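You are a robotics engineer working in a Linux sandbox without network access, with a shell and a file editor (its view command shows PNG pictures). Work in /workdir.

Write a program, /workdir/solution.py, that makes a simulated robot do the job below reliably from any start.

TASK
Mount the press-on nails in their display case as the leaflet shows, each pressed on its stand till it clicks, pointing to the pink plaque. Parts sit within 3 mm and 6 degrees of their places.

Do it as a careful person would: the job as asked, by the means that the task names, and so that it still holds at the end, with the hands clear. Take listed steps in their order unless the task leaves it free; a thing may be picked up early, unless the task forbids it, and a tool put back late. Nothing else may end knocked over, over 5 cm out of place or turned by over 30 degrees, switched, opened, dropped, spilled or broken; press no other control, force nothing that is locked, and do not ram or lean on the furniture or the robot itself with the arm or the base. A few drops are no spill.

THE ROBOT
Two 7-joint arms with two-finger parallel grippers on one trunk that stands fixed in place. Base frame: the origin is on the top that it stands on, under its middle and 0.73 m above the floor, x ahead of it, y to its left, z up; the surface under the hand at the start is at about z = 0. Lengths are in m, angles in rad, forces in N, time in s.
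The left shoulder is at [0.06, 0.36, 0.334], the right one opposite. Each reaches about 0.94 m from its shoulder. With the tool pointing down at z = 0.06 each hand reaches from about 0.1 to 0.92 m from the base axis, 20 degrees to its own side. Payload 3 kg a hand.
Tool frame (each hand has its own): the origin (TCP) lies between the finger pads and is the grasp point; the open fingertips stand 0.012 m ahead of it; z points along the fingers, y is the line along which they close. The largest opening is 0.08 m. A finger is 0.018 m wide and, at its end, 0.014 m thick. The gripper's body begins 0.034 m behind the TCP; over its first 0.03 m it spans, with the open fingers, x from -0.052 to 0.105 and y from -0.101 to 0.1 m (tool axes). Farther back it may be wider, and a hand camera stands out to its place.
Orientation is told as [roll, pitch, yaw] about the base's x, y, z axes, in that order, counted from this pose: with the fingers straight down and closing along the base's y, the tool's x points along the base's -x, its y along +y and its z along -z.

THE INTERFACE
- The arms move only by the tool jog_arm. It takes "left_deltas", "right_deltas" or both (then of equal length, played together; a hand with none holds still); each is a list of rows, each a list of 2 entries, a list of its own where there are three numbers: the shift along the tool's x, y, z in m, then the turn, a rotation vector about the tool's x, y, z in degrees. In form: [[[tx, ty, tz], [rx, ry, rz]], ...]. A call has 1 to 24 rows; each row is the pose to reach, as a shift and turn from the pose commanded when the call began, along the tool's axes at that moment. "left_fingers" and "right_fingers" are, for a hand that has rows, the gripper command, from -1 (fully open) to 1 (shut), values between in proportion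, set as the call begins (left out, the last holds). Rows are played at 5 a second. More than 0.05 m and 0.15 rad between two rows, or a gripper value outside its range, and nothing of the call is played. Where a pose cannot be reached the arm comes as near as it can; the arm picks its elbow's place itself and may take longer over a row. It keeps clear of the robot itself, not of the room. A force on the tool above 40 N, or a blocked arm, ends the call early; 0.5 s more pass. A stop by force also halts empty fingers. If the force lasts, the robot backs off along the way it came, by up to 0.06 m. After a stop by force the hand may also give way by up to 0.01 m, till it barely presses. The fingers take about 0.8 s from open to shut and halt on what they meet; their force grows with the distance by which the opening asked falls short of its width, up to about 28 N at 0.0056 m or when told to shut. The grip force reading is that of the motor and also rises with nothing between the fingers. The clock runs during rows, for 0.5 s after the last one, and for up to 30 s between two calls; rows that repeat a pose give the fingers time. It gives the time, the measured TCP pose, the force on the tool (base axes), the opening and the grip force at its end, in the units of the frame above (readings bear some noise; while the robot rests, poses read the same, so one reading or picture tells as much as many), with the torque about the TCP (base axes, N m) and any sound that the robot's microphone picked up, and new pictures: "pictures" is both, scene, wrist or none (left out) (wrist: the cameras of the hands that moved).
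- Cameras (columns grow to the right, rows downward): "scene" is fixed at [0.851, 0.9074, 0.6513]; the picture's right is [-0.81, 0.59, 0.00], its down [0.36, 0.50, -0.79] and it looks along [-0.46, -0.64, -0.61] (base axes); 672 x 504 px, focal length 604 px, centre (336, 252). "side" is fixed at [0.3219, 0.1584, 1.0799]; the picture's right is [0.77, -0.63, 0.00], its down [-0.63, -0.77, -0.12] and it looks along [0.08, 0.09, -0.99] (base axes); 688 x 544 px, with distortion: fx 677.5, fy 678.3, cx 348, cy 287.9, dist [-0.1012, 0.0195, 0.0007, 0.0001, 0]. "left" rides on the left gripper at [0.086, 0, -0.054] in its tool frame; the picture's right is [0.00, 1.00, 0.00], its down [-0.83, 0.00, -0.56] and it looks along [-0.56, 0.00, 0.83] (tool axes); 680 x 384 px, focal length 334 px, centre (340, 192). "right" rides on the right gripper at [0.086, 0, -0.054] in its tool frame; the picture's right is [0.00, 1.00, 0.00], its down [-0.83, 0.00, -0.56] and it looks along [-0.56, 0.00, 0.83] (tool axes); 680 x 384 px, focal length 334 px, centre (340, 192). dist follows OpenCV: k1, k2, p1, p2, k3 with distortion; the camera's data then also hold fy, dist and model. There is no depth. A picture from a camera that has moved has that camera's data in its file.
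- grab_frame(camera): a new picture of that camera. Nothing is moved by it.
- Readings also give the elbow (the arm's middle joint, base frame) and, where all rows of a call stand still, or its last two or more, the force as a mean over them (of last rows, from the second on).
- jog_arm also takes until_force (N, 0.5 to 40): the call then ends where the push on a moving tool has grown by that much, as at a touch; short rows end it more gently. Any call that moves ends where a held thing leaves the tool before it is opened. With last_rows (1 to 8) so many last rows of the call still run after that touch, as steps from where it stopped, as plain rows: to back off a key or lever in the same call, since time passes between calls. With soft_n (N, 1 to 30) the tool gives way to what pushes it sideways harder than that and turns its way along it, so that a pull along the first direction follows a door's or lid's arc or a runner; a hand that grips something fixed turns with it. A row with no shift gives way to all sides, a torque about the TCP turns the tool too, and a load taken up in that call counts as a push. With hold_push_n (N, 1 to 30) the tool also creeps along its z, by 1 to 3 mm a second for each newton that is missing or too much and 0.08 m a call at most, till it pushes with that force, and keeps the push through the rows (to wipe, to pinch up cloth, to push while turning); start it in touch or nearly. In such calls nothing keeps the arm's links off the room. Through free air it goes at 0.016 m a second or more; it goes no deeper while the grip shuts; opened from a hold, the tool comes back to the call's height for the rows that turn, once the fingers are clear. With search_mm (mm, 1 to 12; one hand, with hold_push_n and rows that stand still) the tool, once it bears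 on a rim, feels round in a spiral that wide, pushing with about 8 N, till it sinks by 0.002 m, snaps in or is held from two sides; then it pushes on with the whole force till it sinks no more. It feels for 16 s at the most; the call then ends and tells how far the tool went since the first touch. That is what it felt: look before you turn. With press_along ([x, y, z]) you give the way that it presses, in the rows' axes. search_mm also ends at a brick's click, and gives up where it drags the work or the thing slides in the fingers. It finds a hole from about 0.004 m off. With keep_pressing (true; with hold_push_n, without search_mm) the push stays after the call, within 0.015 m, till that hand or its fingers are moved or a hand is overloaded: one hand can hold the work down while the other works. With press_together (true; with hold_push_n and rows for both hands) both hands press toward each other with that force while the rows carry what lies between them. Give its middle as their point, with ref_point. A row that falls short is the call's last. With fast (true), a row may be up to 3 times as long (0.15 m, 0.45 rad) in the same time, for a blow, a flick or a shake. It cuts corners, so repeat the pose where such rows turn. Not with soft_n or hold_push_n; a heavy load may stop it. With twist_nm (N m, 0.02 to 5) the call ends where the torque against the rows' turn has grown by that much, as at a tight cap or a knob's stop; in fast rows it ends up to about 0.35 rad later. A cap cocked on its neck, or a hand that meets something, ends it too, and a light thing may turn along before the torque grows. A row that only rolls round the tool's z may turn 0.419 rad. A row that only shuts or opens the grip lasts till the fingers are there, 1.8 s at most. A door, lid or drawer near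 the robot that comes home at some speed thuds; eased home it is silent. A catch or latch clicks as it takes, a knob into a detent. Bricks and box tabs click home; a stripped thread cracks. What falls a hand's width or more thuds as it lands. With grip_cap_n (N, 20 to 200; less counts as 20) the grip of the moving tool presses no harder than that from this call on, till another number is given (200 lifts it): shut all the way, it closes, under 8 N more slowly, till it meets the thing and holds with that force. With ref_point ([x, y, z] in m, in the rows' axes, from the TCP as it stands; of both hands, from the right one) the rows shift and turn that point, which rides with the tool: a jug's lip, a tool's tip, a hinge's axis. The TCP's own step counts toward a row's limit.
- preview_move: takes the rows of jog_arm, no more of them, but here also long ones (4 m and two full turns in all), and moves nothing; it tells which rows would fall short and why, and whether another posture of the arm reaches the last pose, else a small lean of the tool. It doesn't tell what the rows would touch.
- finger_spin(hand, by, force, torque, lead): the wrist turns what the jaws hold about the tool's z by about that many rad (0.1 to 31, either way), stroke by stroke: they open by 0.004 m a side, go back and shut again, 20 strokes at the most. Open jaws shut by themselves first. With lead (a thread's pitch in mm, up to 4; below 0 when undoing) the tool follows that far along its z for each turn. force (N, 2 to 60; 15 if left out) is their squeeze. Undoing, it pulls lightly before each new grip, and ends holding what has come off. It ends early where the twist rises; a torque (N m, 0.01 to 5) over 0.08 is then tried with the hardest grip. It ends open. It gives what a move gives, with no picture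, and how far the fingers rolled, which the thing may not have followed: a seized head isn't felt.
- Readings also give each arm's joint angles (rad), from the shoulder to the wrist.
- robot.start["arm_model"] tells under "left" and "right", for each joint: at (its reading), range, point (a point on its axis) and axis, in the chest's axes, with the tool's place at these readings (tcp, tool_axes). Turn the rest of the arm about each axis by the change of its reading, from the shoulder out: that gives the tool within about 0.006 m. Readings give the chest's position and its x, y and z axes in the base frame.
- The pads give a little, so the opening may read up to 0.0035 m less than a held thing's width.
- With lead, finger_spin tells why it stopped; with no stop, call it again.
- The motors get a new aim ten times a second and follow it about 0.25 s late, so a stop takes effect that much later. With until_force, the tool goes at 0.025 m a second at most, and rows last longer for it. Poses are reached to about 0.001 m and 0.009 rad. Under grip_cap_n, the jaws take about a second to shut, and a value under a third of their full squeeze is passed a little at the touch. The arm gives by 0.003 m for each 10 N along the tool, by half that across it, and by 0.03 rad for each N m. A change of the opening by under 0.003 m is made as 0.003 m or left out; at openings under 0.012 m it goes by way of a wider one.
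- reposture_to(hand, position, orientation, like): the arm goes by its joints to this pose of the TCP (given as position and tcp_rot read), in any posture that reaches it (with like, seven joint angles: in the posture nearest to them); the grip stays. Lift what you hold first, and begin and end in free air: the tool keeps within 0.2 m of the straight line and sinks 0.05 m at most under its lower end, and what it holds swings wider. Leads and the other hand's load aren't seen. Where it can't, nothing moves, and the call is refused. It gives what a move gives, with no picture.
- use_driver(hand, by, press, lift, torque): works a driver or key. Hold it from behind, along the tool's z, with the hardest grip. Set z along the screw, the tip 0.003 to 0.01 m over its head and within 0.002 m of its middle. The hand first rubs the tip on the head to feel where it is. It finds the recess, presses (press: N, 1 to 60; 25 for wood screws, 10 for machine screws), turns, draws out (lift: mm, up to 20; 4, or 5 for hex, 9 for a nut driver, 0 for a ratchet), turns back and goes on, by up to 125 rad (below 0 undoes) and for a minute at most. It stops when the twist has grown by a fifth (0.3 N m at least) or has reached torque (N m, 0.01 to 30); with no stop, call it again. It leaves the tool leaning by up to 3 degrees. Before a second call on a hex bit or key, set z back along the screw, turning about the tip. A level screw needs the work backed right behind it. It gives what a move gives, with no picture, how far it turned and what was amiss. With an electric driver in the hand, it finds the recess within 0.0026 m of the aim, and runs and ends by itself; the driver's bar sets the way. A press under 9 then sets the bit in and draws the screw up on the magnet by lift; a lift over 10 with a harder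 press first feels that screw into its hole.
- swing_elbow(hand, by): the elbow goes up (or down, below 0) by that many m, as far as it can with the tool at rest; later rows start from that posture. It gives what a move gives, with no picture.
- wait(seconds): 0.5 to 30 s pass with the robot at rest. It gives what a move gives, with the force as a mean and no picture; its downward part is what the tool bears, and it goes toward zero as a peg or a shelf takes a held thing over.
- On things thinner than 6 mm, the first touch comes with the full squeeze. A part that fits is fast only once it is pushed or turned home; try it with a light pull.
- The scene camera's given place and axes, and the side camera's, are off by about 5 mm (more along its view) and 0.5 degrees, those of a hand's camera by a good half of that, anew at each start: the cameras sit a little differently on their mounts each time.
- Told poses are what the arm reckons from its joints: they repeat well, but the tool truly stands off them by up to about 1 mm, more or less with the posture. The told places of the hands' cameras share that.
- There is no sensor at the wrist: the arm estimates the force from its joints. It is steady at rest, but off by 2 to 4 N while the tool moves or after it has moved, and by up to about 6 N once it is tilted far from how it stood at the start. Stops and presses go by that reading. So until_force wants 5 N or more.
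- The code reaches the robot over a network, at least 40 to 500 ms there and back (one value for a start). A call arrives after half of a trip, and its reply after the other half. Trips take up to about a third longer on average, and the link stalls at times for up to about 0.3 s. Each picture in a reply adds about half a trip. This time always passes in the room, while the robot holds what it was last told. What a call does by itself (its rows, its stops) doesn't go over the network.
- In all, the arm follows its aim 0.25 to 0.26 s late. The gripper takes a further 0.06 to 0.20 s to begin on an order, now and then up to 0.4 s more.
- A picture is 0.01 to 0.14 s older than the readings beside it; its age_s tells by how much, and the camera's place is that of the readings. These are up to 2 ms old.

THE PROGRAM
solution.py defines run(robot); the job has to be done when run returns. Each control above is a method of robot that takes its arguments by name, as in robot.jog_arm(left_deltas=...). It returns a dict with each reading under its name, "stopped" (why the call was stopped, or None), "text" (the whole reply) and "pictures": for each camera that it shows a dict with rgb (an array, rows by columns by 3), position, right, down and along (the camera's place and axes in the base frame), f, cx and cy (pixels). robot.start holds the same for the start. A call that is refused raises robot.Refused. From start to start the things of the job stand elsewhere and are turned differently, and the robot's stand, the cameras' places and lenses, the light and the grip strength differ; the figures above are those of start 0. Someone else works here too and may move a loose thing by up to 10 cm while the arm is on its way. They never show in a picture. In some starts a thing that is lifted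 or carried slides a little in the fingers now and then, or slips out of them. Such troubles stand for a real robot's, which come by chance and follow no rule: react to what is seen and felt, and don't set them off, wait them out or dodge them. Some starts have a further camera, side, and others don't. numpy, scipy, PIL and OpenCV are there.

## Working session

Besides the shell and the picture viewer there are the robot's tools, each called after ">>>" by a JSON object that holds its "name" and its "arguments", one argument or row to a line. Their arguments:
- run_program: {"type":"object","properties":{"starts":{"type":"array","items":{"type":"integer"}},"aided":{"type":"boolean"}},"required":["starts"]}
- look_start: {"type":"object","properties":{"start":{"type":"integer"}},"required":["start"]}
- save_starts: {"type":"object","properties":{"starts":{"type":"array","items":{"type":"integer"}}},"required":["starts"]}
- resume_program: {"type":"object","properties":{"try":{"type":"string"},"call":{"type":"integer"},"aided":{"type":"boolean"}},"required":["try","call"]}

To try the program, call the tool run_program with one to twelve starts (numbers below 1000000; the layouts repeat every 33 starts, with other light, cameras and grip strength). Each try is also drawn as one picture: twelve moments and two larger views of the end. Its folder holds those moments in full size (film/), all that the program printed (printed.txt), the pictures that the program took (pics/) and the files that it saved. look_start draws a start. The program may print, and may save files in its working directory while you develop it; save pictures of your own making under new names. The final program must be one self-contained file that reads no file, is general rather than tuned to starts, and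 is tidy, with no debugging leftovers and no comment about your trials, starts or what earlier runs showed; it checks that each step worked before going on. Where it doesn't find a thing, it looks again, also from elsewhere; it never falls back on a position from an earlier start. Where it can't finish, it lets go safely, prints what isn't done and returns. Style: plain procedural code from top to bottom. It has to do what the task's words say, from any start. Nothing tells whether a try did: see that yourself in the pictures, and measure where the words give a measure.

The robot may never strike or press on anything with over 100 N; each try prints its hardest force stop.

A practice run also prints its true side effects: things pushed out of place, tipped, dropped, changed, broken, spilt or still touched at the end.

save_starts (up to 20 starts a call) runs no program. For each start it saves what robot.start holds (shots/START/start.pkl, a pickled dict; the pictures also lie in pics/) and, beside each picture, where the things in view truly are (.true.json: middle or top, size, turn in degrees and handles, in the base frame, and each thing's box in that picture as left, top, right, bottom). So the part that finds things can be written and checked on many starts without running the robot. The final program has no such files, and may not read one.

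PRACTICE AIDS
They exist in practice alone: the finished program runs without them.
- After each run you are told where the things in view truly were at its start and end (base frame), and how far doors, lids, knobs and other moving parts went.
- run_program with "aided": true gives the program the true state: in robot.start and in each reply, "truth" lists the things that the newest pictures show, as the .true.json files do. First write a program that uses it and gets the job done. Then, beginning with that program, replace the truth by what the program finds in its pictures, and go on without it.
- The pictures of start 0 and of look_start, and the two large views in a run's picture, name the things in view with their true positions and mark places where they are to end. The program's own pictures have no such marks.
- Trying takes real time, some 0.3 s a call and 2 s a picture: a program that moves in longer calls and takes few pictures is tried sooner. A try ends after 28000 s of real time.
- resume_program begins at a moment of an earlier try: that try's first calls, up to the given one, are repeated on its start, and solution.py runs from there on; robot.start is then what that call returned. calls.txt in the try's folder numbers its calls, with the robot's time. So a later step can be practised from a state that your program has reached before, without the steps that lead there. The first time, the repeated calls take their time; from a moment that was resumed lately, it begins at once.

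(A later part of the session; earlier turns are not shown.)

```bash
cd /workdir; cat src/c_move.py src/d_see.py
```

```text
# ---------------------------------------------------------------- choosing postures

HOVER = at(z=0.09)
HAND_BALLS = ARM_BALLS[ARM_BALLS[:, 0] == 6, 1:]


def finger_balls(opening):
    return np.array([[0, side * (opening / 2 + out), z, radius] for side in (1, -1)
                     for out, z, radius in ((0.007, 0.004, 0.008), (0.013, -0.018, 0.012))])


def ball_gap(tools, balls, planes):
    """How far some balls that ride with the tool stay from these solids, over all the poses."""
    return min((distance_to(planes, placed(tool, balls[:, :3])) - balls[:, 3]).min() for tool in tools)


def room_gap(hand, joints, planes):
    """For each posture, how far the arm stays from the room."""
    centres = arm_balls(hand, joints)[:, 3:]
    return (np.minimum(distance_to(planes, centres), centres[..., 2]) - ARM_BALLS[3:, 4]).min(1)


def rest_posture(hand):
    """Folded out of the other arm's way."""
    if hand == state["near"]:
        return np.array([-1.3, -0.1, 0, 2.3, 0, 0.95, -0.8])
    return np.array([0.15, -0.95, 0, 2.85, 0, 1.25, -0.6])


def usable_postures(hand, tool, planes):
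    """The postures that can be used for a tool pose, and how awkward each is."""
    joints = postures(hand, tool)
    slack = np.minimum(joints - LOW, HIGH - joints).min(1)
    usable = (np.abs(joints[:, 2]) < 1.5) & (slack > 0.05)
    if not usable.any():
        return joints[usable], slack[usable]
    joints, slack = joints[usable], slack[usable]
    own = own_gap(hand, joints, rest_posture(OTHER[hand]))
    room = room_gap(hand, joints, planes)
    cost = (4 * np.maximum(0.25 - slack, 0) + 40 * np.maximum(0.05 - own, 0) + 60 * np.maximum(0.015 - room, 0)
            + 0.5 * np.maximum(np.abs(joints[:, 4]) - 0.8, 0) + 0.3 * np.abs(joints[:, 2])
            + 3 * np.maximum(0.8 - joints[:, 3], 0))
    usable = (own > 0.028) & (room > 0.003)
    return joints[usable], cost[usable]


def reach(hand, tool, planes, opening):
    """The cost of working at a pose, and the posture from which to go down to it."""
    way = [at(z=rise) @ tool for rise in (0, 0.03, 0.06)]
    fingers = ball_gap(way, finger_balls(opening), planes)
    if fingers < 0.0005 or ball_gap(way, HAND_BALLS, planes) < 0.003:
        return np.inf, None
    low, low_cost = usable_postures(hand, tool, planes)
    high, high_cost = usable_postures(hand, HOVER @ tool, planes) if len(low) else (low, low_cost)
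    if not len(high):
        return np.inf, None
    change = np.abs(low[:, None] - high).max(-1)
    cost = low_cost[:, None] + 0.5 * high_cost + 2 * np.maximum(change - 0.3, 0)
    return cost.min() + 60 * max(0.008 - fingers, 0), high[cost.min(0).argmin()]


def holds(name):
    """The ways to hold a thing: what each costs, the tool's pose in the thing's axes, the opening before."""
    def hold(x, y, z, yaw, lean):
        return at(x, y, z, yaw, lean) @ DOWNWARD @ at(z=-0.004)

    if name in NAILS:
        return [(3 * abs(lean), hold(0, 0.002, -0.003, yaw, lean), points_of(name)[:, 0].max() * 2 + 0.008)
                for lean in (0, 0.15, -0.15, 0.3, -0.3, 0.45, 0.6) for yaw in (math.pi / 2, -math.pi / 2)]
    if name == "cover":
        return [(3 * abs(lean) + 30 * abs(x), hold(x, 0, 0.052, 0, lean), 0.076)
                for x in (0, -0.03, 0.03, -0.06, 0.06) for lean in (0, 0.25, -0.2)]
    if name == "base":
        return [(3 * abs(lean) + 10 * abs(x), hold(x, 0, 0.0105 + 0.007 * abs(lean), yaw, lean), 0.08)
                for x in (0, -0.05, 0.05, -0.09, 0.09) for lean in (0, 0.25) for yaw in (0, math.pi)]
    return [(2 * abs(lean), hold(0, 0, 0.021, 0, lean), 0.03) for lean in (0, 0.25, -0.25, 0.5, 0.75)]


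def alike(name, pose):
    """The poses in which a thing is just as it is in this one."""
    count = 16 if name.startswith("stand") else 2 if name == "cover" else 1
    return [pose @ at(yaw=yaw) for yaw in np.linspace(0, 2 * math.pi, count, endpoint=False)]


def cheapest(hand, poses, hold, planes, opening):
    """Of some poses of a held thing, the handiest: its cost, the posture above it and the pose."""
    return min(((*reach(hand, pose @ hold, planes, opening), pose) for pose in poses), key=lambda option: option[0])


def plan_transfer(name, goal, things, enough=0.0):
    """The handiest way to take a thing to a goal: cost, hand, hold, opening, the posture above it and its pose."""
    planes = solids(without(things, name))
    options = [(extra + 0.6 * (hand != state["near"]), hand, hold, opening)
               for hand in SIDE for extra, hold, opening in holds(name)]
    best = (np.inf,)
    for extra, hand, hold, opening in sorted(options, key=lambda option: option[0]):
        if best[0] < max(extra + 0.3, enough):
            break
        pick, joints, pose = cheapest(hand, alike(name, things[name]), hold, planes, opening)
        if extra + pick < best[0]:
            cost = extra + pick + cheapest(hand, alike(name, goal), hold, planes, opening - 0.002)[0]
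            if cost < best[0]:
                best = cost, hand, hold, opening, joints, pose
    return best


# ---------------------------------------------------------------- reading pictures

# A tint lies along a stretch of log(red / green), log(blue / green), and within a range of log brightness,
# all counted from the table top's: from, to, spread, darkest, lightest.
TINTS = {"table": ((-0.025, 0.008), (0.05, -0.02), 0.024, -1.0, 1.5),
         "cover": ((-0.08, 0.012), (-0.14, 0.015), 0.022, -0.8, 0.2),
         "white": ((-0.2, -0.04), (-0.15, -0.085), 0.028, -0.55, 1.5),
         "dark": ((-0.22, 0.02), (-0.1, -0.03), 0.07, -5, -0.9),
         "wood": ((0.0, -0.3), (0.12, -0.5), 0.05, -1.4, 1),
         "gold": ((0.1, -0.8), (0.3, -1.5), 0.13, -2, 1),
         "plaque": ((0.2, 0.08), (0.65, 0.38), 0.06, -1.4, 1),
         "red": ((0.7, -0.05), (2.2, 0.4), 0.13, -2.2, 1),
         "blue": ((-0.35, 0.35), (-1.2, 1.0), 0.12, -2, 1),
         "purple": ((0.0, 0.35), (0.5, 1.2), 0.09, -2, 1),
         "green": ((-0.45, -0.15), (-1.7, -0.5), 0.1, -2, 1)}


def tint_maps(rgb, hand):
    """For each tint, how likely each pixel is to have it."""
    red, green, blue = np.log(cv2.GaussianBlur(rgb, (0, 0), 0.8) + 4).transpose(2, 0, 1)
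    colour = np.stack([red - green, blue - green, (red + green + blue) / 3], -1)
    pink = (np.abs(colour[..., 0] + colour[..., 1] - 0.33) < 0.19) & (colour[..., 1] > -0.15) & (colour[..., 2] > 3.6)
    if pink.mean() > 0.06:
        state["table tint"][hand] = np.median(colour[pink], 0)
    colour -= state["table tint"][hand]
    likely = {}
    for tint, (start, end, spread, darkest, lightest) in TINTS.items():
        stretch = np.float32(end) - np.float32(start)
        off = colour[..., :2] - np.float32(start)
        off -= (off @ stretch / (stretch @ stretch)).clip(0, 1)[..., None] * stretch
        misfit = (off ** 2).sum(-1) / spread ** 2 + ((colour[..., 2].clip(darkest, lightest) - colour[..., 2]) / 0.12) ** 2
        likely[tint] = (1 + misfit / 6) ** -4
    total = sum(likely.values()) + 0.004
    likely["pale"] = likely["white"] + likely["dark"] * (colour[..., 2] + 1.6).clip(0, 0.5) * 2
    return {tint: value / total for tint, value in likely.items()}


def project(view, points):
    """The pixels of some points; far outside the picture for those behind the camera."""
    own = placed(inverse(view["camera"]), points)
    return view["centre"] + view["f"] * own[..., :2] / np.maximum(own[..., 2:], 0.01)


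def sample(image, pixels):
    return cv2.remap(image, pixels.astype(np.float32), None, cv2.INTER_LINEAR)


def blank_out(view, points, margin=2):
    """Leave the part of a picture that these points span out of account."""
    ahead = points[placed(inverse(view["camera"]), points)[:, 2] > 0.012]
    if len(ahead) > 2:
        hull = cv2.convexHull(project(view, ahead).round().astype(np.int32))
        cv2.fillConvexPoly(view["open"], hull, 0)
        cv2.polylines(view["open"], [hull], True, 0, 2 * margin)


def make_view(picture, hand):
    """A hand's picture with its camera's pose, its tints and the part that the robot doesn't hide."""
    rgb, tool, width = picture["rgb"].astype(np.float32), tool_of(hand), width_of(hand)
    view = {"rgb": rgb, "tool": tool, "width": width, "camera": tool @ state["mount"][hand], "f": picture["f"],
            "centre": np.array([picture["cx"], picture["cy"]]) - 0.5, "tints": tint_maps(rgb, hand),
            "open": np.ones(rgb.shape[:2], np.float32)}
    for side in (1, -1):
        tip = box(0.0176, 0.0146, -0.0056, 0.012, side * (width / 2 + 0.0073))
        root = np.vstack([box(0.021, 0.012, -0.0056, -0.0056, side * (width / 2 + 0.014)),
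                          box(0.021, 0.016, -0.03, -0.03, side * (width / 2 + 0.02))])
        for points in (tip, root):
            blank_out(view, placed(tool, points))
    others = np.c_[arm_balls(OTHER[hand], joints_of(OTHER[hand])), ARM_BALLS[:, 4]]
    corners = np.vstack([rings((1, 0), (0.7, 0.7), (0.7, -0.7))[::2], [[0, 0, 1]]])
    for ball in np.vstack([TRUNK_BALLS, others]):
        blank_out(view, (ball[:3] + ball[3] * corners).clip((-9, -9, 0), 9))
    blank_out(view, MAST_FOOT)
    blank_out(view, MAST_PLATE)
    return view


def outline(view, shape, pose):
    """Points on the shape's plain outline: in its own axes, their outward directions in the picture, their parts."""
    hulls = []
    for _, points, _ in shape:
        pixels = project(view, placed(pose, points))
        corners = cv2.convexHull(pixels.astype(np.float32), returnPoints=False).ravel()
        corners = np.r_[corners, corners[0]]
        sides = np.diff(pixels[corners], axis=0)
        lengths = np.linalg.norm(sides, axis=1) + 1e-9
        hulls.append((points[corners], pixels[corners[:-1]], sides[:, ::-1] * (1, -1) / lengths[:, None], lengths))
    found = []
    for index, ((tint, _, wall), (points, _, normals, lengths)) in enumerate(zip(shape, hulls)):
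        run = np.r_[0, np.cumsum(lengths.clip(0, 100))]
        marks = np.arange(0.5, run[-1], 1 + run[-1] / 300)
        own = np.stack([np.interp(marks, run, points[:, i]) for i in range(3)], 1)
        outward = normals[np.searchsorted(run, marks) - 1]
        pixels = project(view, placed(pose, own))
        plain = ((project(view, placed(pose, own - (0, 0, wall))) - pixels) * outward).sum(1) < 1
        for other, (_, corners, sides, _) in enumerate(hulls):
            if other > index or (other < index and wall >= 0 and shape[other][0] == tint):
                plain &= (pixels @ sides.T - (corners * sides).sum(1)).max(1) > 1
        found.append(np.c_[own, outward, np.full(len(own), index), pixels][plain])
    found = np.vstack(found + [np.full(8, -9)])
    found = found[sample(view["open"], found[None, :, 6:])[0] > 0.99]
    return found[:, :3], found[:, 3:5], found[:, 5].astype(int)


def edges(view, shape, pose, reach):
    """How far outward from the shape's outline the picture's edges lie, in pixels, and how clear they are."""
    own, outward, parts = outline(view, shape, pose)
    if not len(own):
        return own, outward, np.zeros(0), np.zeros(0), np.zeros(0)
    steps = np.arange(-reach - 2, reach + 2.1, 0.5)
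    lines = project(view, placed(pose, own))[:, None] + steps[:, None] * outward[:, None]
    tinted = np.choose(parts[:, None], [sample(view["tints"][tint], lines) for tint, _, _ in shape])
    usable = sample(view["open"], lines)
    drop = (tinted[:, :-8] + tinted[:, 1:-7] - tinted[:, 7:-1] - tinted[:, 8:]) / 2
    agreement = drop[:, 2 * reach].clip(0, 1)
    if reach > 2:
        drop = drop * usable[:, :-8] * usable[:, 8:] * (1 - 0.6 * (steps[4:-4] / reach) ** 2)
        drop = cv2.GaussianBlur(drop, (5, 1), 0)
        return own, outward, steps[4:-4][drop.argmax(1)], drop.max(1).clip(0, 1), agreement
    colours = sample(view["rgb"], lines)
    contrast = colours[:, 3:5].mean(1) - colours[:, -5:-3].mean(1)
    slope = np.einsum("nsc,nc->ns", colours[:, 2:-4] - colours[:, 4:-2], contrast).clip(0) ** 2 + 1e-6
    clear = (np.linalg.norm(contrast, axis=1) / (colours.mean((1, 2)) + 10) / 0.5).clip(0, 1)
    return own, outward, slope @ steps[3:-3] / slope.sum(1), clear * (0.3 + 0.7 * agreement), agreement


def fit(views, shape, guess, spread, reaches=(12, 8, 5, 3, 3, 2, 2, 2)):
    """Lay a shape on its edges in the pictures; spread is how far it may shift and turn in its own axes.

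    Gives the pose, and the share of the outline along which the pictures agree with it.
    """
    pose, spread = guess, np.array(spread) + 1e-7
    for reach in reaches:
        slopes, misses, weights, agreements = [], [], [], []
        for view in views:
            own, outward, miss, clear, agreement = edges(view, view.get("shape", shape), pose, reach)
            pixels = project(view, placed(pose, own))
            slopes.append(np.stack([((project(view, placed(pose @ nudge(1e-5 * axis), own)) - pixels) * outward).sum(1)
                                    for axis in np.eye(6)], 1) / 1e-5)
            misses.append(miss)
            weights.append(clear)
            agreements.append(agreement)
        slopes, misses, weights = np.vstack(slopes) * spread, np.concatenate(misses), np.concatenate(weights)
        change, scale = np.zeros(6), reach
        for _ in range(8):
            trust = weights / (1 + ((misses - slopes @ change) / scale) ** 2) ** 2 / reach
            change = np.linalg.solve(slopes.T * trust @ slopes + np.eye(6),
                                     slopes.T * trust @ misses - between(guess, pose) / spread)
            scale = max(0.7 * scale, reach / 4)
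        pose = pose @ nudge(change * spread)
    agreements = np.concatenate(agreements)
    return pose, agreements.sum() / (len(agreements) + 8)


def calibrate(hand, views):
    """Find from the fingers how the hand's camera sits on its mount."""
    own = [dict(view, camera=state["mount"][hand], shape=finger_pads(view["width"]), open=np.ones_like(view["open"]))
           for view in views]
    back = [dict(view, camera=np.eye(4), shape=[part(tint, placed(inverse(view["camera"]), points))
                                               for tint, points, _ in view["shape"]]) for view in own]
    error, agreement = fit(back, None, np.eye(4), [0.003] * 3 + [0.004] * 3, (20, 12, 8, 5, 3, 3, 2, 2, 2))
    state["mount"][hand] = state["mount"][hand] @ inverse(error)
    return agreement


def hiding(views, *names):
    """Copies of the views in which these things are left out of account."""
    copies = [dict(view, open=view["open"].copy()) for view in views]
    for view in copies:
        for name in set(names) & set(state["things"]):
            points = placed(state["things"][name], points_of(name))
            blank_out(view, np.vstack([points, points * (1, 1, 0)]), 4)
    return copies


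def stencils(shape, pose, cell):
    """For each tint of a shape: its lowest and highest level, and weights that answer to it in a picture from above."""
    parts = [(tint, placed(pose, points)) for tint, points, _ in shape]
    extent = max(np.linalg.norm(points[:, :2], axis=1).max() for _, points in parts)
    rim = int((0.005 + 0.08 * extent) / cell)
    middle = int(extent / cell) + rim + 1
    labels = np.full((2 * middle + 1,) * 2, -1, np.int32)
    tints = list(dict.fromkeys(tint for tint, _ in parts))
    for tint, points in parts:
        hull = cv2.convexHull(((points[:, :2] / cell + middle) * 16).round().astype(np.int32))
        cv2.fillConvexPoly(labels, hull, tints.index(tint), shift=4)
    found = {}
    for index, tint in enumerate(tints):
        inside = labels == index
        around = cv2.dilate(inside.astype(np.uint8), cv2.getStructuringElement(cv2.MORPH_ELLIPSE, (2 * rim + 1,) * 2)) > inside
        heights = next({points[:, 2].min(), points[:, 2].max()} for own, points in parts if own == tint)
        found[tint] = heights, (inside / inside.sum() - around / around.sum()) * math.sqrt(inside.sum())
    total = sum(weights.clip(0).sum() for _, weights in found.values())
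    return {tint: (heights, np.float32(weights / total)) for tint, (heights, weights) in found.items()}


def from_above(views, tint, grid):
    """How much of a tint the views show, on average, at each point of a level grid."""
    total, weight = 0, 0.05
    for view in views:
        pixels = project(view, grid)
        seen = sample(view["open"], pixels)
        total, weight = total + sample(view["tints"][tint], pixels) * seen, weight + seen
    return total / weight


def search(views, name, posture, middle, radius, count=1):
    """The likeliest poses of a thing near a point, best first, with their scores; posture is how it rests."""
    shape, cell = shape_of(name), 0.005 if name == "leaflet" else 0.002
    extent = np.linalg.norm(points_of(name)[:, :2], axis=1).max()
    marks = np.arange(-radius - extent, radius + extent, cell)
    grid = np.stack(np.meshgrid(middle[0] + marks, middle[1] + marks), -1)
    tinted = {tint: np.min([from_above(views, tint, np.insert(grid, 2, height, -1)) for height in heights], 0)
              for tint, (heights, _) in stencils(shape, posture, cell).items()}
    round_about = name.startswith("stand") and posture[2, 2] > 0.9
    yaws = np.linspace(0, 2 * math.pi, 1 if round_about else 72 if extent > 0.05 else 24, endpoint=False)
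    best, best_yaw = np.full(grid.shape[:2], -1.0), np.zeros(grid.shape[:2])
    for yaw in yaws:
        score = sum(cv2.filter2D(tinted[tint], -1, weights, borderType=cv2.BORDER_CONSTANT)
                    for tint, (_, weights) in stencils(shape, at(yaw=yaw) @ posture, cell).items())
        best_yaw[score > best] = yaw
        best = np.maximum(best, score)
    inward = grid @ state["inward"][:2]
    best[(np.linalg.norm(grid - middle[:2], axis=-1) > radius) | (inward < TABLE_EDGE) | (inward > WALL)] = -1
    found = []
    for _ in range(count):
        peak = np.unravel_index(best.argmax(), best.shape)
        found.append((at(*grid[peak], yaw=best_yaw[peak]) @ posture, best[peak]))
        best[np.linalg.norm(grid - grid[peak], axis=-1) < max(0.02, extent / 3)] = -1
    return found
```

```bash
cd /workdir; cat old/src_ctx2/b_move.py old/src_ctx2/c_look.py
```

```text
# ---------------------------------------------------------------- the room

NAILS = ("red", "blue", "white", "purple", "green")  # as in the leaflet, from the left behind the plaque
SIZES = {"leaflet": (0.42, 0.193, 0.265), "base": (0.226, 0.07, 0.021), "rack": (0.124, 0.16, 0.01),
         "cover": (0.21, 0.054, 0.068), "stand": (0.022, 0.022, 0.046), "nail": (0.018, 0.028, 0.033)}
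PITCH = 0.038
HOLE_FLOOR = 0.014
WALL = 0.56
HOVER = 0.125


class Trouble(Exception):
    """A step didn't go as it should."""


def kind_of(name):
    return "nail" if name in NAILS else name.split()[0]


def room_point(along, inward, height=0.0):
    """A point given along the wall and toward it."""
    return along * state["along"] + inward * state["inward"] + height * UP


def on_thing(pose, points):
    """Points in a thing's own axes, in the base frame; a pose is x, y and yaw."""
    return np.asarray(points, float) @ turn(2, pose[2]).T + (pose[0], pose[1], 0)


def hole_place(base, index):
    return on_thing(base, ((index - 2) * PITCH, 0, 0))


def block(pose, size, lean=0.0):
    """The six planes that bound a box on the table; its front may lean back."""
    own = np.array([[1, 0, 0], [-1, 0, 0], [0, 1, 0], [0, -1, 0], [0, 0, 1], [0, -math.cos(lean), math.sin(lean)]])
    touching = on_thing(pose, np.sign(own) * size * (0.5, 0.5, 0) + np.outer(own[:, 2] == 1, UP * size[2]))
    normals = own @ turn(2, pose[2]).T
    return np.c_[normals, (normals * touching).sum(1)]


def solids(things):
    """Everything that an arm has to keep clear of."""
    facing = math.atan2(state["along"][1], state["along"][0])
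    found = [block((*room_point(0.3, WALL + 0.5)[:2], facing), (3, 1, 2)),
             block((*room_point(0.3, WALL)[:2], facing), (3, 0.22, 0.13)),
             np.array([[*-state["inward"], -0.43]] * 3 + [[0, 0, -1, -0.71]] * 3),
             block((0, 0, 0), (0.08, 0.08, 0.09)), block((-0.018, 0, 0), (0.184, 0.052, 0.104))]
    if "leaflet" not in things:
        found += [block((*room_point(0.45, WALL)[:2], facing), (0.8, 0.55, 0.27)),
                  block((0, 0, 0), (3, 3, 0.07))]
    for name, pose in things.items():
        found.append(block(pose, SIZES[kind_of(name)], 0.52 if name == "leaflet" else 0.0))
    if "base" in things:
        for index in state["seated"]:
            size = (0.018, 0.032, 0.062) if NAILS[index] in state["mounted"] else (0.014, 0.014, 0.06)
            found.append(block((*hole_place(things["base"], index)[:2], things["base"][2]), size))
    return np.array(found)


def without(*names):
    return {name: pose for name, pose in state["things"].items() if name not in names}


def distance_to(planes, points):
    """How far each point is from the nearest of these solids."""
    over = points @ planes[..., :3].reshape(-1, 3).T - planes[..., 3].ravel()
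    return over.reshape(points.shape[:-1] + planes.shape[:2]).max(-1).min(-1)


def finger_balls(opening):
    return np.array([[0, side * (opening / 2 + out), z, radius] for side in (1, -1)
                     for out, z, radius in ((0.007, 0.004, 0.008), (0.013, -0.018, 0.014))])


def room_gap(hand, joints, planes, carried):
    """For each posture, how far the arm and the balls that it carries stay from the room."""
    place, axes = link_frames(hand, joints)[6]
    arm = arm_balls(hand, joints)[:, 3:]
    centres = np.concatenate([arm, place[:, None] + carried[:, :3] @ axes.swapaxes(1, 2)], 1)
    gap = (distance_to(planes, centres) - np.r_[ARM_BALLS[3:, 4], carried[:, 3]]).min(1)
    return np.minimum(gap, (arm[..., 2] - ARM_BALLS[3:, 4]).min(1))


# ---------------------------------------------------------------- choosing postures

def rest_posture(hand):
    """Folded out of the other arm's way."""
    if hand == state["near"]:
        return np.array([-1.3, -0.1, 0, 2.3, 0, 0.95, -0.8])
    return np.array([0.15, -0.95, 0, 2.85, 0, 1.25, -0.6])


def strain(hand, joints, planes, carried):
    """How awkward each posture is; infinite where it can't be used."""
    slack = np.minimum(joints - LOW, HIGH - joints).min(1)
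    own = own_gap(hand, joints, rest_posture(OTHER[hand]))
    room = room_gap(hand, joints, planes, carried)
    cost = (4 * np.maximum(0.25 - slack, 0) + 30 * np.maximum(0.05 - own, 0) + 40 * np.maximum(0.015 - room, 0)
            + 0.5 * np.maximum(np.abs(joints[:, 4]) - 0.8, 0) + 0.3 * np.abs(joints[:, 2])
            + 3 * np.maximum(0.8 - joints[:, 3], 0))
    return np.where((slack > 0.05) & (own > 0.028) & (room > 0.003), cost, np.inf)


def usable_postures(hand, place, axes, planes, carried):
    joints = postures(hand, place, axes)
    joints = joints[np.abs(joints[:, 2]) < 1.5]
    if not len(joints):
        return joints, np.zeros(0)
    cost = strain(hand, joints, planes, carried)
    return joints[np.isfinite(cost)], cost[np.isfinite(cost)]


def reach(hand, place, axes, planes, opening):
    """The cost of working at a pose, and the posture from which to go down to it."""
    low, low_cost = usable_postures(hand, place, axes, planes, finger_balls(opening))
    if not len(low):
        return np.inf, None
    high, high_cost = usable_postures(hand, hover_over(place), axes, planes, finger_balls(opening))
    if not len(high):
        return np.inf, None
    change = np.abs(low[:, None] - high).max(-1)
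    cost = low_cost[:, None] + 0.5 * high_cost + 2 * np.maximum(change - 0.3, 0)
    return cost.min(), high[cost.min(0).argmin()]


def hover_over(place):
    return np.array([place[0], place[1], max(HOVER, place[2] + 0.06)])


# ---------------------------------------------------------------- moving

def act(control, **arguments):
    reply = getattr(state["robot"], control)(**arguments)
    state["reading"].update(reply)
    return reply


def route(hand, goal, rng):
    """Postures that lead to the goal clear of everything, by straight joint moves."""
    start = joints_of(hand)
    load = state["load"][hand]
    planes = solids(without(load and load["name"]))
    carried = np.vstack([finger_balls(width_of(hand))] + ([load["balls"]] if load else []))

    def spare(joints):
        own = own_gap(hand, joints, joints_of(OTHER[hand]))
        return np.minimum(own - 0.04, room_gap(hand, joints, planes, carried) - 0.025)

    ends = np.array([start, goal])
    tight = np.minimum(spare(ends), 0) - 0.002

    def is_clear(a, b):
        joints = np.linspace(a, b, int(np.abs(b - a).max() / 0.04) + 2)
        needed = np.minimum((tight + 0.04 * np.abs(joints[:, None] - ends).max(-1)).min(1), 0)
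        tips = link_frames(hand, joints)[6][0]
        astray = np.linalg.norm(tips - np.linspace(tips[0], tips[-1], len(tips)), axis=1).max()
        over_table = not load or (tips @ state["inward"]).min() > min(-0.22, (tips[[0, -1]] @ state["inward"]).min())- 0.01
        return (astray < 0.17 and tips[:, 2].min() > tips[[0, -1], 2].min() - 0.035 and over_table
                and (spare(joints) >= needed).all())

    if is_clear(start, goal):
        return [goal]
    for spread in (0.15, 0.3, 0.6, 1.0):
        via = start + rng.uniform(-0.2, 1.2, (1500, 1)).clip(0, 1) * (goal - start) + rng.normal(0, spread, (1500, 7))
        via[::2, [2, 4]] *= 0.3
        via[::2, 5] = math.pi - via[::2, 1] - via[::2, 3]
        via = via[((via > LOW + 0.05) & (via < HIGH - 0.05)).all(1)]
        nodes = np.vstack([ends, via[spare(via) > 0.005][:90]])
        tips, axes = link_frames(hand, nodes)[6]
        cost = np.linalg.norm(nodes[:, None] - nodes, axis=-1) + 2 + axes[:, 2, 2] + 3 * tips[:, 2]
        checked = set()
        for _ in range(400):
            before = dijkstra(cost, indices=0, return_predecessors=True)[1]
            if before[1] < 0:
                break
            chain = [1]
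            while chain[0]:
                chain.insert(0, before[chain[0]])
            for a, b in zip(chain, chain[1:]):
                if (a, b) not in checked and not is_clear(nodes[a], nodes[b]):
                    cost[a, b] = cost[b, a] = 0
                    break
                checked.add((a, b))
            else:
                return list(nodes[chain[1:]])
    raise Trouble(f"no clear way for the {hand} arm")


def travel(hand, goal):
    """Take the arm through free air into a posture."""
    for _ in range(3):
        try:
            for joints in route(hand, goal, state["rng"]):
                place, axes = link_frames(hand, joints)[6]
                reply = act("reposture_to", hand=hand, position=place.tolist(), like=joints.tolist(),
                            orientation=Rotation.from_matrix(axes @ DOWNWARD).as_euler("xyz").tolist())
                state["aim"][hand] = pose_of(hand) if reply["stopped"] else (place, axes)
                if reply["stopped"]:
                    raise Trouble(f"the {hand} arm was stopped on its way: {reply['stopped']}")
            return
        except state["robot"].Refused:
            continue
    raise Trouble(f"the {hand} arm refuses the posture")


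def rows_to(hand, places, axes, step):
    """Rows that lead the tool straight through some places while it turns to these axes."""
    start, start_axes = state["aim"][hand]
    spin = Rotation.from_matrix(start_axes.T @ axes).as_rotvec(degrees=True)
    points = [start]
    for place in places:
        count = int(max(np.linalg.norm(place - points[-1]) / step, np.linalg.norm(spin) / 6)) + 1
        points += list(np.linspace(points[-1], place, count + 1)[1:])
    shares = np.linspace(0, 1, len(points))
    return [[(start_axes.T @ (point - start)).tolist(), (spin * share).tolist()]
            for point, share in zip(points[1:], shares[1:])]


def move(hand, *places, axes=None, step=0.02, opening=None, **options):
    """Move the tool straight through some places and let it come to rest."""
    axes = state["aim"][hand][1] if axes is None else axes
    rows = rows_to(hand, places, axes, step)
    if opening is not None:
        options[hand + "_fingers"] = float(np.clip(1 - opening / 0.04, -1, 1))
    reply = act("jog_arm", **{hand + "_deltas": rows + rows[-1:]}, **options)
    arrived = not reply["stopped"] and np.linalg.norm(pose_of(hand)[0] - places[-1]) < 0.004
    state["aim"][hand] = (places[-1], axes) if arrived else pose_of(hand)
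    return reply


def set_fingers(hand, opening, **options):
    return move(hand, state["aim"][hand][0], opening=opening, **options)


def make_room_for(hand):
    """Fold the other arm away."""
    other = OTHER[hand]
    if np.abs(joints_of(other) - rest_posture(other)).max() > 0.3:
        travel(other, rest_posture(other))


def begin(robot):
    """The hands start over the work, so the wall is on the side away from them."""
    reading = dict(robot.start)
    side = 1 if reading["left_position"][1] + reading["right_position"][1] > 0 else -1
    state.clear()
    state.update(robot=robot, reading=reading, near="left" if side > 0 else "right", things={}, seated=[], mounted=[],
                 along=np.array([1, side, 0]) / math.sqrt(2), inward=np.array([1, -side, 0]) / math.sqrt(2),
                 load={"left": None, "right": None}, rng=np.random.default_rng(0))
    state["aim"] = {hand: pose_of(hand) for hand in SIDE}


# ---------------------------------------------------------------- taking pictures

CAMERA_PLACE = np.array([0.086, 0, -0.054])
CAMERA_TILT = 0.594
CAMERA_AXES = np.array([[0, 1, 0], [-math.cos(CAMERA_TILT), 0, -math.sin(CAMERA_TILT)],
                        [-math.sin(CAMERA_TILT), 0, math.cos(CAMERA_TILT)]])


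def viewing_posture(hand, target, distance, yaws, leans):
    """The handiest posture in which the hand's camera looks at a point."""
    planes = solids(state["things"])
    best = np.inf, None
    for yaw in yaws:
        for rank, lean in enumerate(leans):
            axes = tool_axes(yaw, lean)
            place = target - axes @ (CAMERA_PLACE + distance * CAMERA_AXES[2])
            joints, cost = usable_postures(hand, place, axes, planes, finger_balls(0.1))
            if len(joints):
                cost = cost + 0.4 * rank + 0.15 * np.linalg.norm(joints - joints_of(hand), axis=1)
                if cost.min() < best[0]:
                    best = cost.min(), joints[cost.argmin()]
    if best[1] is None:
        raise Trouble("no posture to look from")
    return best[1]
```

```bash
cd /workdir; cat dev/build.py dev/dbg.py dev/fake.py dev/off.py dev/k4.py dev/t6.py dev/exp_survey.py dev/data.py
```

```text
import sys,glob
parts=sorted(glob.glob('/workdir/src/*.py'))+['/workdir/dev/%s.py'%a for a in sys.argv[1:]]
open('/workdir/solution.py','w').write(''.join(open(p).read() for p in parts))


# ---- development only
import pickle, time
class Logged:
    def __init__(s,r): s.r=r; s.start=r.start; s.Refused=r.Refused; s.n=0; s.f=open('log.txt','w'); s.truth=r.start.get('truth')
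    def __getattr__(s,name):
        def f(**kw):
            s.n+=1
            a={k:((len(v),np.round(v[-1],4).tolist()) if k.endswith('deltas') else np.round(v,3).tolist() if isinstance(v,(list,float)) else v) for k,v in kw.items()}
            try: r=getattr(s.r,name)(**kw)
            except s.Refused as e:
                print(s.n,name,a,'REFUSED',e,file=s.f,flush=True); raise
            h='left' if 'left' in str(kw) else 'right'
            extra=[l for l in r['text'].split('\n') if not l.startswith(('left_','left e','left j','right_','chest','time','stops so'))]
            print(s.n,name,a,'->',r.get('time'),r.get(h+'_position'),r.get(h+'_tcp_rot'),'F',r.get(h+'_wrist_force'),'w',r.get(h+'_width'),r.get(h+'_joint angles'),[e[:160] for e in extra] if name!='grab_frame' else '',file=s.f,flush=True)
            if 'truth' in r: s.truth=r['truth']
            return r
        return f
def log(*a): print('#',*a,file=state['robot'].f,flush=True)
RECS=[]
def record(tag,hand,**more):
    RECS.append(dict(tag=tag,n=state['robot'].n,hand=hand,pose=pose_of(hand),width=width_of(hand),truth=state['robot'].truth,near=state['near'],**more))
    pickle.dump(RECS,open('recs.pkl','wb'))
TRUE={'nail display base':'base','clear cover':'cover','leaflet':'leaflet','nail drying block':'rack'}
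def true_things(T):
    out={}; k=0
    for t in T:
        n=TRUE.get(t['name']) or (t['name'].split()[0] if 'tip' in t['name'] else None)
        if t['name']=='nail stand': n='stand %d'%k; k+=1
        if n: out[n]=np.array([*t['centre'][:2],math.radians(t['yaw'])])
    if 'rack' not in out and 'green' in out:
        g=out['green']; out['rack']=np.r_[on_thing(g,(0,0.0,0))[:2],g[2]]+np.r_[turn(2,g[2])[:2,:2]@(0,0.052),0]
    return out
# kinematic stand-in for the robot, to try the planning offline
import sys,pickle,time; sys.path.insert(0,'/workdir'); sys.path.insert(0,'/workdir/dev')
import numpy as np, solution as S
from lay import truth
from scipy.spatial.transform import Rotation
class Fake:
    class Refused(Exception): pass
    def __init__(s,n):
        s.start=pickle.load(open(f'/workdir/shots/{n}/start.pkl','rb')); s.start['truth']=truth(n); s.r={k:v for k,v in s.start.items() if k!='pictures'}; s.hops=0
    def set(s,h,q):
        p,R=S.link_frames(h,np.array(q))[6]; s.r.update({h+'_joint angles':list(q),h+'_position':p.tolist(),h+'_tcp_rot':Rotation.from_matrix(R@S.DOWNWARD).as_euler('xyz').tolist(),'stopped':None,'text':''})
    def reposture_to(s,hand,like,**k): s.set(hand,like); s.hops+=1; return dict(s.r)
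    def grab_frame(s,**k): return {'text':''}
    def jog_arm(s,**k):
        h='left' if 'left_deltas' in k else 'right'; d,rv=k[h+'_deltas'][-1]; q0=np.array(s.r[h+'_joint angles']); p,R=S.link_frames(h,q0)[6]
        q=S.postures(h,p+R@d,R@Rotation.from_rotvec(rv,degrees=True).as_matrix()); s.set(h,q[np.abs(q-q0).sum(1).argmin()] if len(q) else q0)
        if h+'_fingers' in k: s.r[h+'_width']=(1-k[h+'_fingers'])*.04
        return dict(s.r)
if __name__=='__main__':
    import os
    for n in map(int,sys.argv[1:]):
        os.chdir('/workdir'); f=Fake(n); os.chdir('/tmp'); t=time.time(); print(n,end=' ')
        try: S.run(f)
        except S.Trouble as e: print('TROUBLE',e)
        print('    hops',f.hops,'%.0fs'%(time.time()-t))
# offline harness: program pieces + dataset views
import sys,glob,pickle,re,ast,time; sys.path.insert(0,'/workdir/dev')
for f in sorted(glob.glob('/workdir/src/*.py')): exec(compile(open(f).read(),f,'exec'))
from data import *
from tile import tile
np.set_printoptions(suppress=True,linewidth=200,precision=2)
TRUE={'nail display base':'base','clear cover':'cover','leaflet':'leaflet','nail drying block':'rack'}
def true_things(T):
    out={}; k=0
    for t in T:
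        n=TRUE.get(t['name']) or (t['name'].split()[0] if 'tip' in t['name'] else None)
        if t['name']=='nail stand': n='stand %d'%k; k+=1
        if n: out[n]=at(*t['centre'][:2],t['centre'][2] if n in NAILS else t['foot_top_z'][0],math.radians(t['yaw']))
    return out
REST={True:[-1.3,-.1,0,2.3,0,.95,-.8],False:[.15,-.95,0,2.85,0,1.25,-.6]}
def setup(recs):
    near=recs[0]['near']; side=SIDE[near]
    state.update(near=near,along=np.array([1,side,0])/2**.5,inward=np.array([1,-side,0])/2**.5,mount={h:CAMERA for h in SIDE},things={},seated=[],mounted=[])
    state['table tint']={h:np.float32([.22,.03,4.8]) for h in SIDE}
def view_of(r):
    h=r['hand']; tool=pose_from(*r['pose']) if isinstance(r['pose'],tuple) else r['pose']
    state['reading']={h+'_position':tool[:3,3],h+'_tcp_rot':Rotation.from_matrix((tool@DOWNWARD)[:3,:3]).as_euler('xyz'),h+'_width':r['width'],OTHER[h]+'_joint angles':REST[OTHER[h]==state['near']]}
    v=make_view(r['pic'],h); v['tag']=r['tag']; v['hand']=h; return v
COL=dict(table=(200,170,255),white=(255,255,255),dark=(40,40,40),plaque=(255,0,255),cover=(150,150,100),gold=(0,200,255),wood=(20,70,140),red=(0,0,255),blue=(255,0,0),green=(0,160,0),purple=(160,0,130))
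def tint_pic(v): return (sum(v['tints'][k][...,None]*np.float32(c) for k,c in COL.items())*(.5+.5*v['open'][...,None])).astype('uint8')
def draw(v,items,box=None,z=1,gam=.7):
    im=(255*(v['rgb'][...,::-1]/255)**gam).astype('uint8')
    if box is None: box=(0,0,680,384)
    x0,y0,w,h=[int(b) for b in box]; im=cv2.copyMakeBorder(im,200,200,200,200,0)[y0+200:y0+200+h,x0+200:x0+200+w]
    im=cv2.resize(im,None,fx=z,fy=z,interpolation=cv2.INTER_CUBIC)
    for shape,pose,*c in items:
        own,_,_=outline(v,shape,pose)
        for p in project(v,placed(pose,own)): cv2.circle(im,tuple(np.int32(((p-(x0,y0)+.5)*z-.5)*16)),int(8*z**.5),c[0] if c else (0,255,0),-1,cv2.LINE_AA,4)
    return im
def around(v,pose,w,h=None):
    h=h or w; c=project(v,pose[:3,3]).clip((-100+w/2,-100+h/2),(780-w/2,484-h/2)); return (c[0]-w/2,c[1]-h/2,w,h)
def prepared(s,keep=lambda r:True,run='023'):
    recs,T=dataset(s,run); setup(recs)
    for h in SIDE:
        rs=[r for r in recs if r['hand']==h]
        use=[r for r in rs if r['width']>.07][:2]+[r for r in rs if r['tag'].startswith('hover') and r['width']<.05][-3:]
        if use: calibrate(h,[view_of(r) for r in use])
    return [view_of(r) for r in recs if keep(r)],true_things(T)
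def slim(v,*t): return dict(v,tints={k:v['tints'][k] for k in t})
def report(groups):
    E=[]
    for G in groups:
        d=G['pose'][:3,3]-G['true'][:3,3]; tool=G['views'][0]['tool']; f=-tool[:2,1]; y=tool[:2,1]/np.linalg.norm(tool[:2,1]); x=np.array([-y[1],y[0]])
        E.append([1000*d[:2]@x,1000*d[:2]@y,1000*d[2],math.degrees(wrap(yaw_of(G['pose'])-yaw_of(G['true']))),G['ag']])
    E=np.array(E); print('toward camera, lateral, z, yaw, ag: mean',E.mean(0),'sd',E.std(0),'max',np.abs(E).max(0),'min ag %.2f'%E[:,4].min()); return E
from off import *
from lay import truth
import os; os.chdir('/workdir')
def layout(s):
    st=pickle.load(open(f'shots/{s}/start.pkl','rb')); near='left' if st['left_position'][1]+st['right_position'][1]>0 else 'right'
    setup([dict(near=near)]); th=true_things(truth(s))
    if 'rack' not in th and 'green' in th: th['rack']=at(z=-th['green'][2,3])@th['green']@at(0,-0.052)
    for n in NAILS:
        if n in th: th[n][2,3]=ON_RIB
    return th
def f(p): return '%s%.1f'%(p[1][0],p[0]) if len(p)>1 else '----'
if __name__=='__main__':
  for s in range(int(sys.argv[1]),33,2):
    th=layout(s); out=[]; t0=time.time(); base=th['base']; st=[n for n in th if 'stand' in n]
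    pl=solids(without(th,*st))
    out+=['%.1f'%min(e+cheapest(h,alike('stand',th[n]),hold,solids(without(th,n)),w)[0] for h in SIDE for e,hold,w in holds(n)) for n in st]+['|']
    for k in range(5):
        out.append('%.1f'%min(e+cheapest(h,alike('stand',base@seat(k)),hold,pl,.018)[0] for h in SIDE for e,hold,w in holds('stand')))
    th=without(th,*st); th.update({'stand %d'%k:base@seat(k) for k in range(5)}); out.append('|')
    for n in NAILS:
        if n not in th: out.append('?'); continue
        g=goal_of(n,base); p=plan_transfer(n,g,th); o=f(p)
        if len(p)==1:
            o='('+f(plan_transfer(n,g,without(th,'cover')))+' '+f(plan_transfer(n,th[n],without(th,'cover')))+' '+f(plan_transfer(n,g,{**without(th,'cover'),n:g}))+')'
        out.append(o); th[n]=g
    out+=['|',f(plan_transfer('cover',goal_of('cover',base),th)) if 'cover' in th else '?']
    print(s,state['near'][0],*out,'%.0fs'%(time.time()-t0),flush=True)
from off import *
def err(p,t,sym=2*math.pi): return '%4.1f/%4.1f'%(1000*apart(p,t),math.degrees(((yaw_of(p)-yaw_of(t))+sym/2)%sym-sym/2))
for s in range(33,45):
    vs,th=prepared(s,lambda r:r['tag'] in('survey','leaflet')); T=state['things']; out=[]; t0=time.time()
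    mid=.42*state['along']+.08*state['inward']
    for n,hide,m,R in (('leaflet',(),.45*state['along']+.45*state['inward'],.25),('base',('leaflet',),mid,.52),('rack',('leaflet',),mid,.52),('cover',('leaflet','base'),mid,.52)):
        hv=hiding(vs,*hide); c=search(hv,n,at(),m,R,2); p,ag=fit(hv,shape_of(n),c[0][0],[.02,.02,0,0,0,.05],(16,12,8,5,3,3)); T[n]=p
        if n in th: out.append('%s %.2f/%.2f %s>%s %.2f'%(n[:2],c[0][1],c[1][1],err(c[0][0],th[n],math.pi if n!='base' else 2*math.pi),err(p,th[n],math.pi if n!='base' else 2*math.pi),ag))
    print(s,' | '.join(out)); out=[]
    hv=hiding(vs,'leaflet','rack'); c=search(hv,'stand',at(),mid,.52,7)
    out.append('st '+' '.join('%.2f:%.0f'%(sc,1000*min(apart(p,th[k]) for k in th if 'stand' in k)) for p,sc in c))
    for n in NAILS:
        c=search(hiding(vs,'leaflet'),n,at(z=ON_RIB),T['rack'][:3,3],.09,2); out.append('%s %.2f/%.2f %s'%(n[:2],c[0][1],c[1][1],err(c[0][0],th[n])))
    print('  ',' | '.join(out),'%.1fs'%(time.time()-t0))

def shot(tag,hand,**more):
    act('grab_frame',camera=hand); record(tag,hand,**more)
def run(robot):
    begin(Logged(robot)); near=state['near']; far=OTHER[near]
    seen=list(robot.start['truth'])
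    for h in SIDE:
        if pose_of(h)[0][2]<0.34: move(h,pose_of(h)[0]*(1,1,0)+0.34*UP)
    make_room_for(near)
    yaws=np.arange(0,6.28,math.pi/6)
    for t,n in ((.68,-.07),(.68,.18),(.4,.18),(.12,.18),(.12,-.07),(.4,-.07)):
        travel(near,viewing_posture(near,room_point(t,n),.44,yaws,(.59,.4,.2)))
        shot('survey',near); seen+=state['robot'].truth
    w=math.atan2(state['inward'][1],state['inward'][0])
    travel(near,viewing_posture(near,room_point(.45,.42,.1),.5,(w,w-.3,w+.3),(0,-.2,.2)))
    shot('leaflet',near); seen+=state['robot'].truth
    T=list({(t['name'],tuple(t['centre'])):t for t in seen}.values()); pickle.dump(T,open('truth.pkl','wb'))
    state['things']=th=true_things(T)
    jobs=[(c,[*th[c][:2],.031],[th[c][2]+math.pi/2,th[c][2]-math.pi/2],.025) for c in NAILS]
    jobs+=[(n,[*th[n][:2],.028],yaws,.035) for n in ('stand 0','stand 3') if n in th]
    jobs+=[('base',hole_place(th['base'],k)+UP*.042,yaws,.02) for k in (0,3)]
    jobs+=[('cover',[*th['cover'][:2],.05],[th['cover'][2],th['cover'][2]+math.pi],.08)]
    out=[]
    for name,p,ys,w in jobs:
        p=np.array(p); planes=solids(without(name,'rack' if name in NAILS else '',*(NAILS if name in NAILS else ())))
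        o=[(reach(h,p,tool_axes(y,l),planes,w),h,y,l) for h in SIDE for y in ys for l in ((0,.3,.6) if "stand" in name else (0,.25))]
        (c,q),h,y,l=min(o,key=lambda o:o[0][0]+(o[1]==far)*1.0+o[3]*2)
        out.append('%s %s%.1f'%(name[:2],h[0],c))
        if q is None: continue
        try:
            make_room_for(h); travel(h,q)
        except Trouble as e: out.append(str(e)); continue
        set_fingers(h,w); shot('hover '+name,h)
        if name in NAILS:
            r=move(h,p+UP*.008,until_force=10)
            if r['stopped'] or np.linalg.norm(pose_of(h)[0]-p-UP*.008)>.003: out.append('SHORT')
            shot('low '+name,h); move(h,hover_over(p))
    print(' '.join(out))
import pickle,glob,json,numpy as np,cv2
def load_pic(f):
    j=json.load(open(f[:-4]+'.json')); p={k:(np.array(v) if isinstance(v,list) else v) for k,v in j.items()}
    p['rgb']=cv2.imread(f)[...,::-1].copy(); p['file']=f; return p
def dataset(s,run='023'):
    d=f'/workdir/runs/{run}_start{s}'
    recs=pickle.load(open(d+'/recs.pkl','rb')); fs=[f for f in sorted(glob.glob(d+'/pics/*.png')) if '/000_' not in f]
    assert len(fs)==len(recs),(len(fs),len(recs))
    for r,f in zip(recs,fs): r['pic']=load_pic(f)
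    return recs,pickle.load(open(d+'/truth.pkl','rb'))
```

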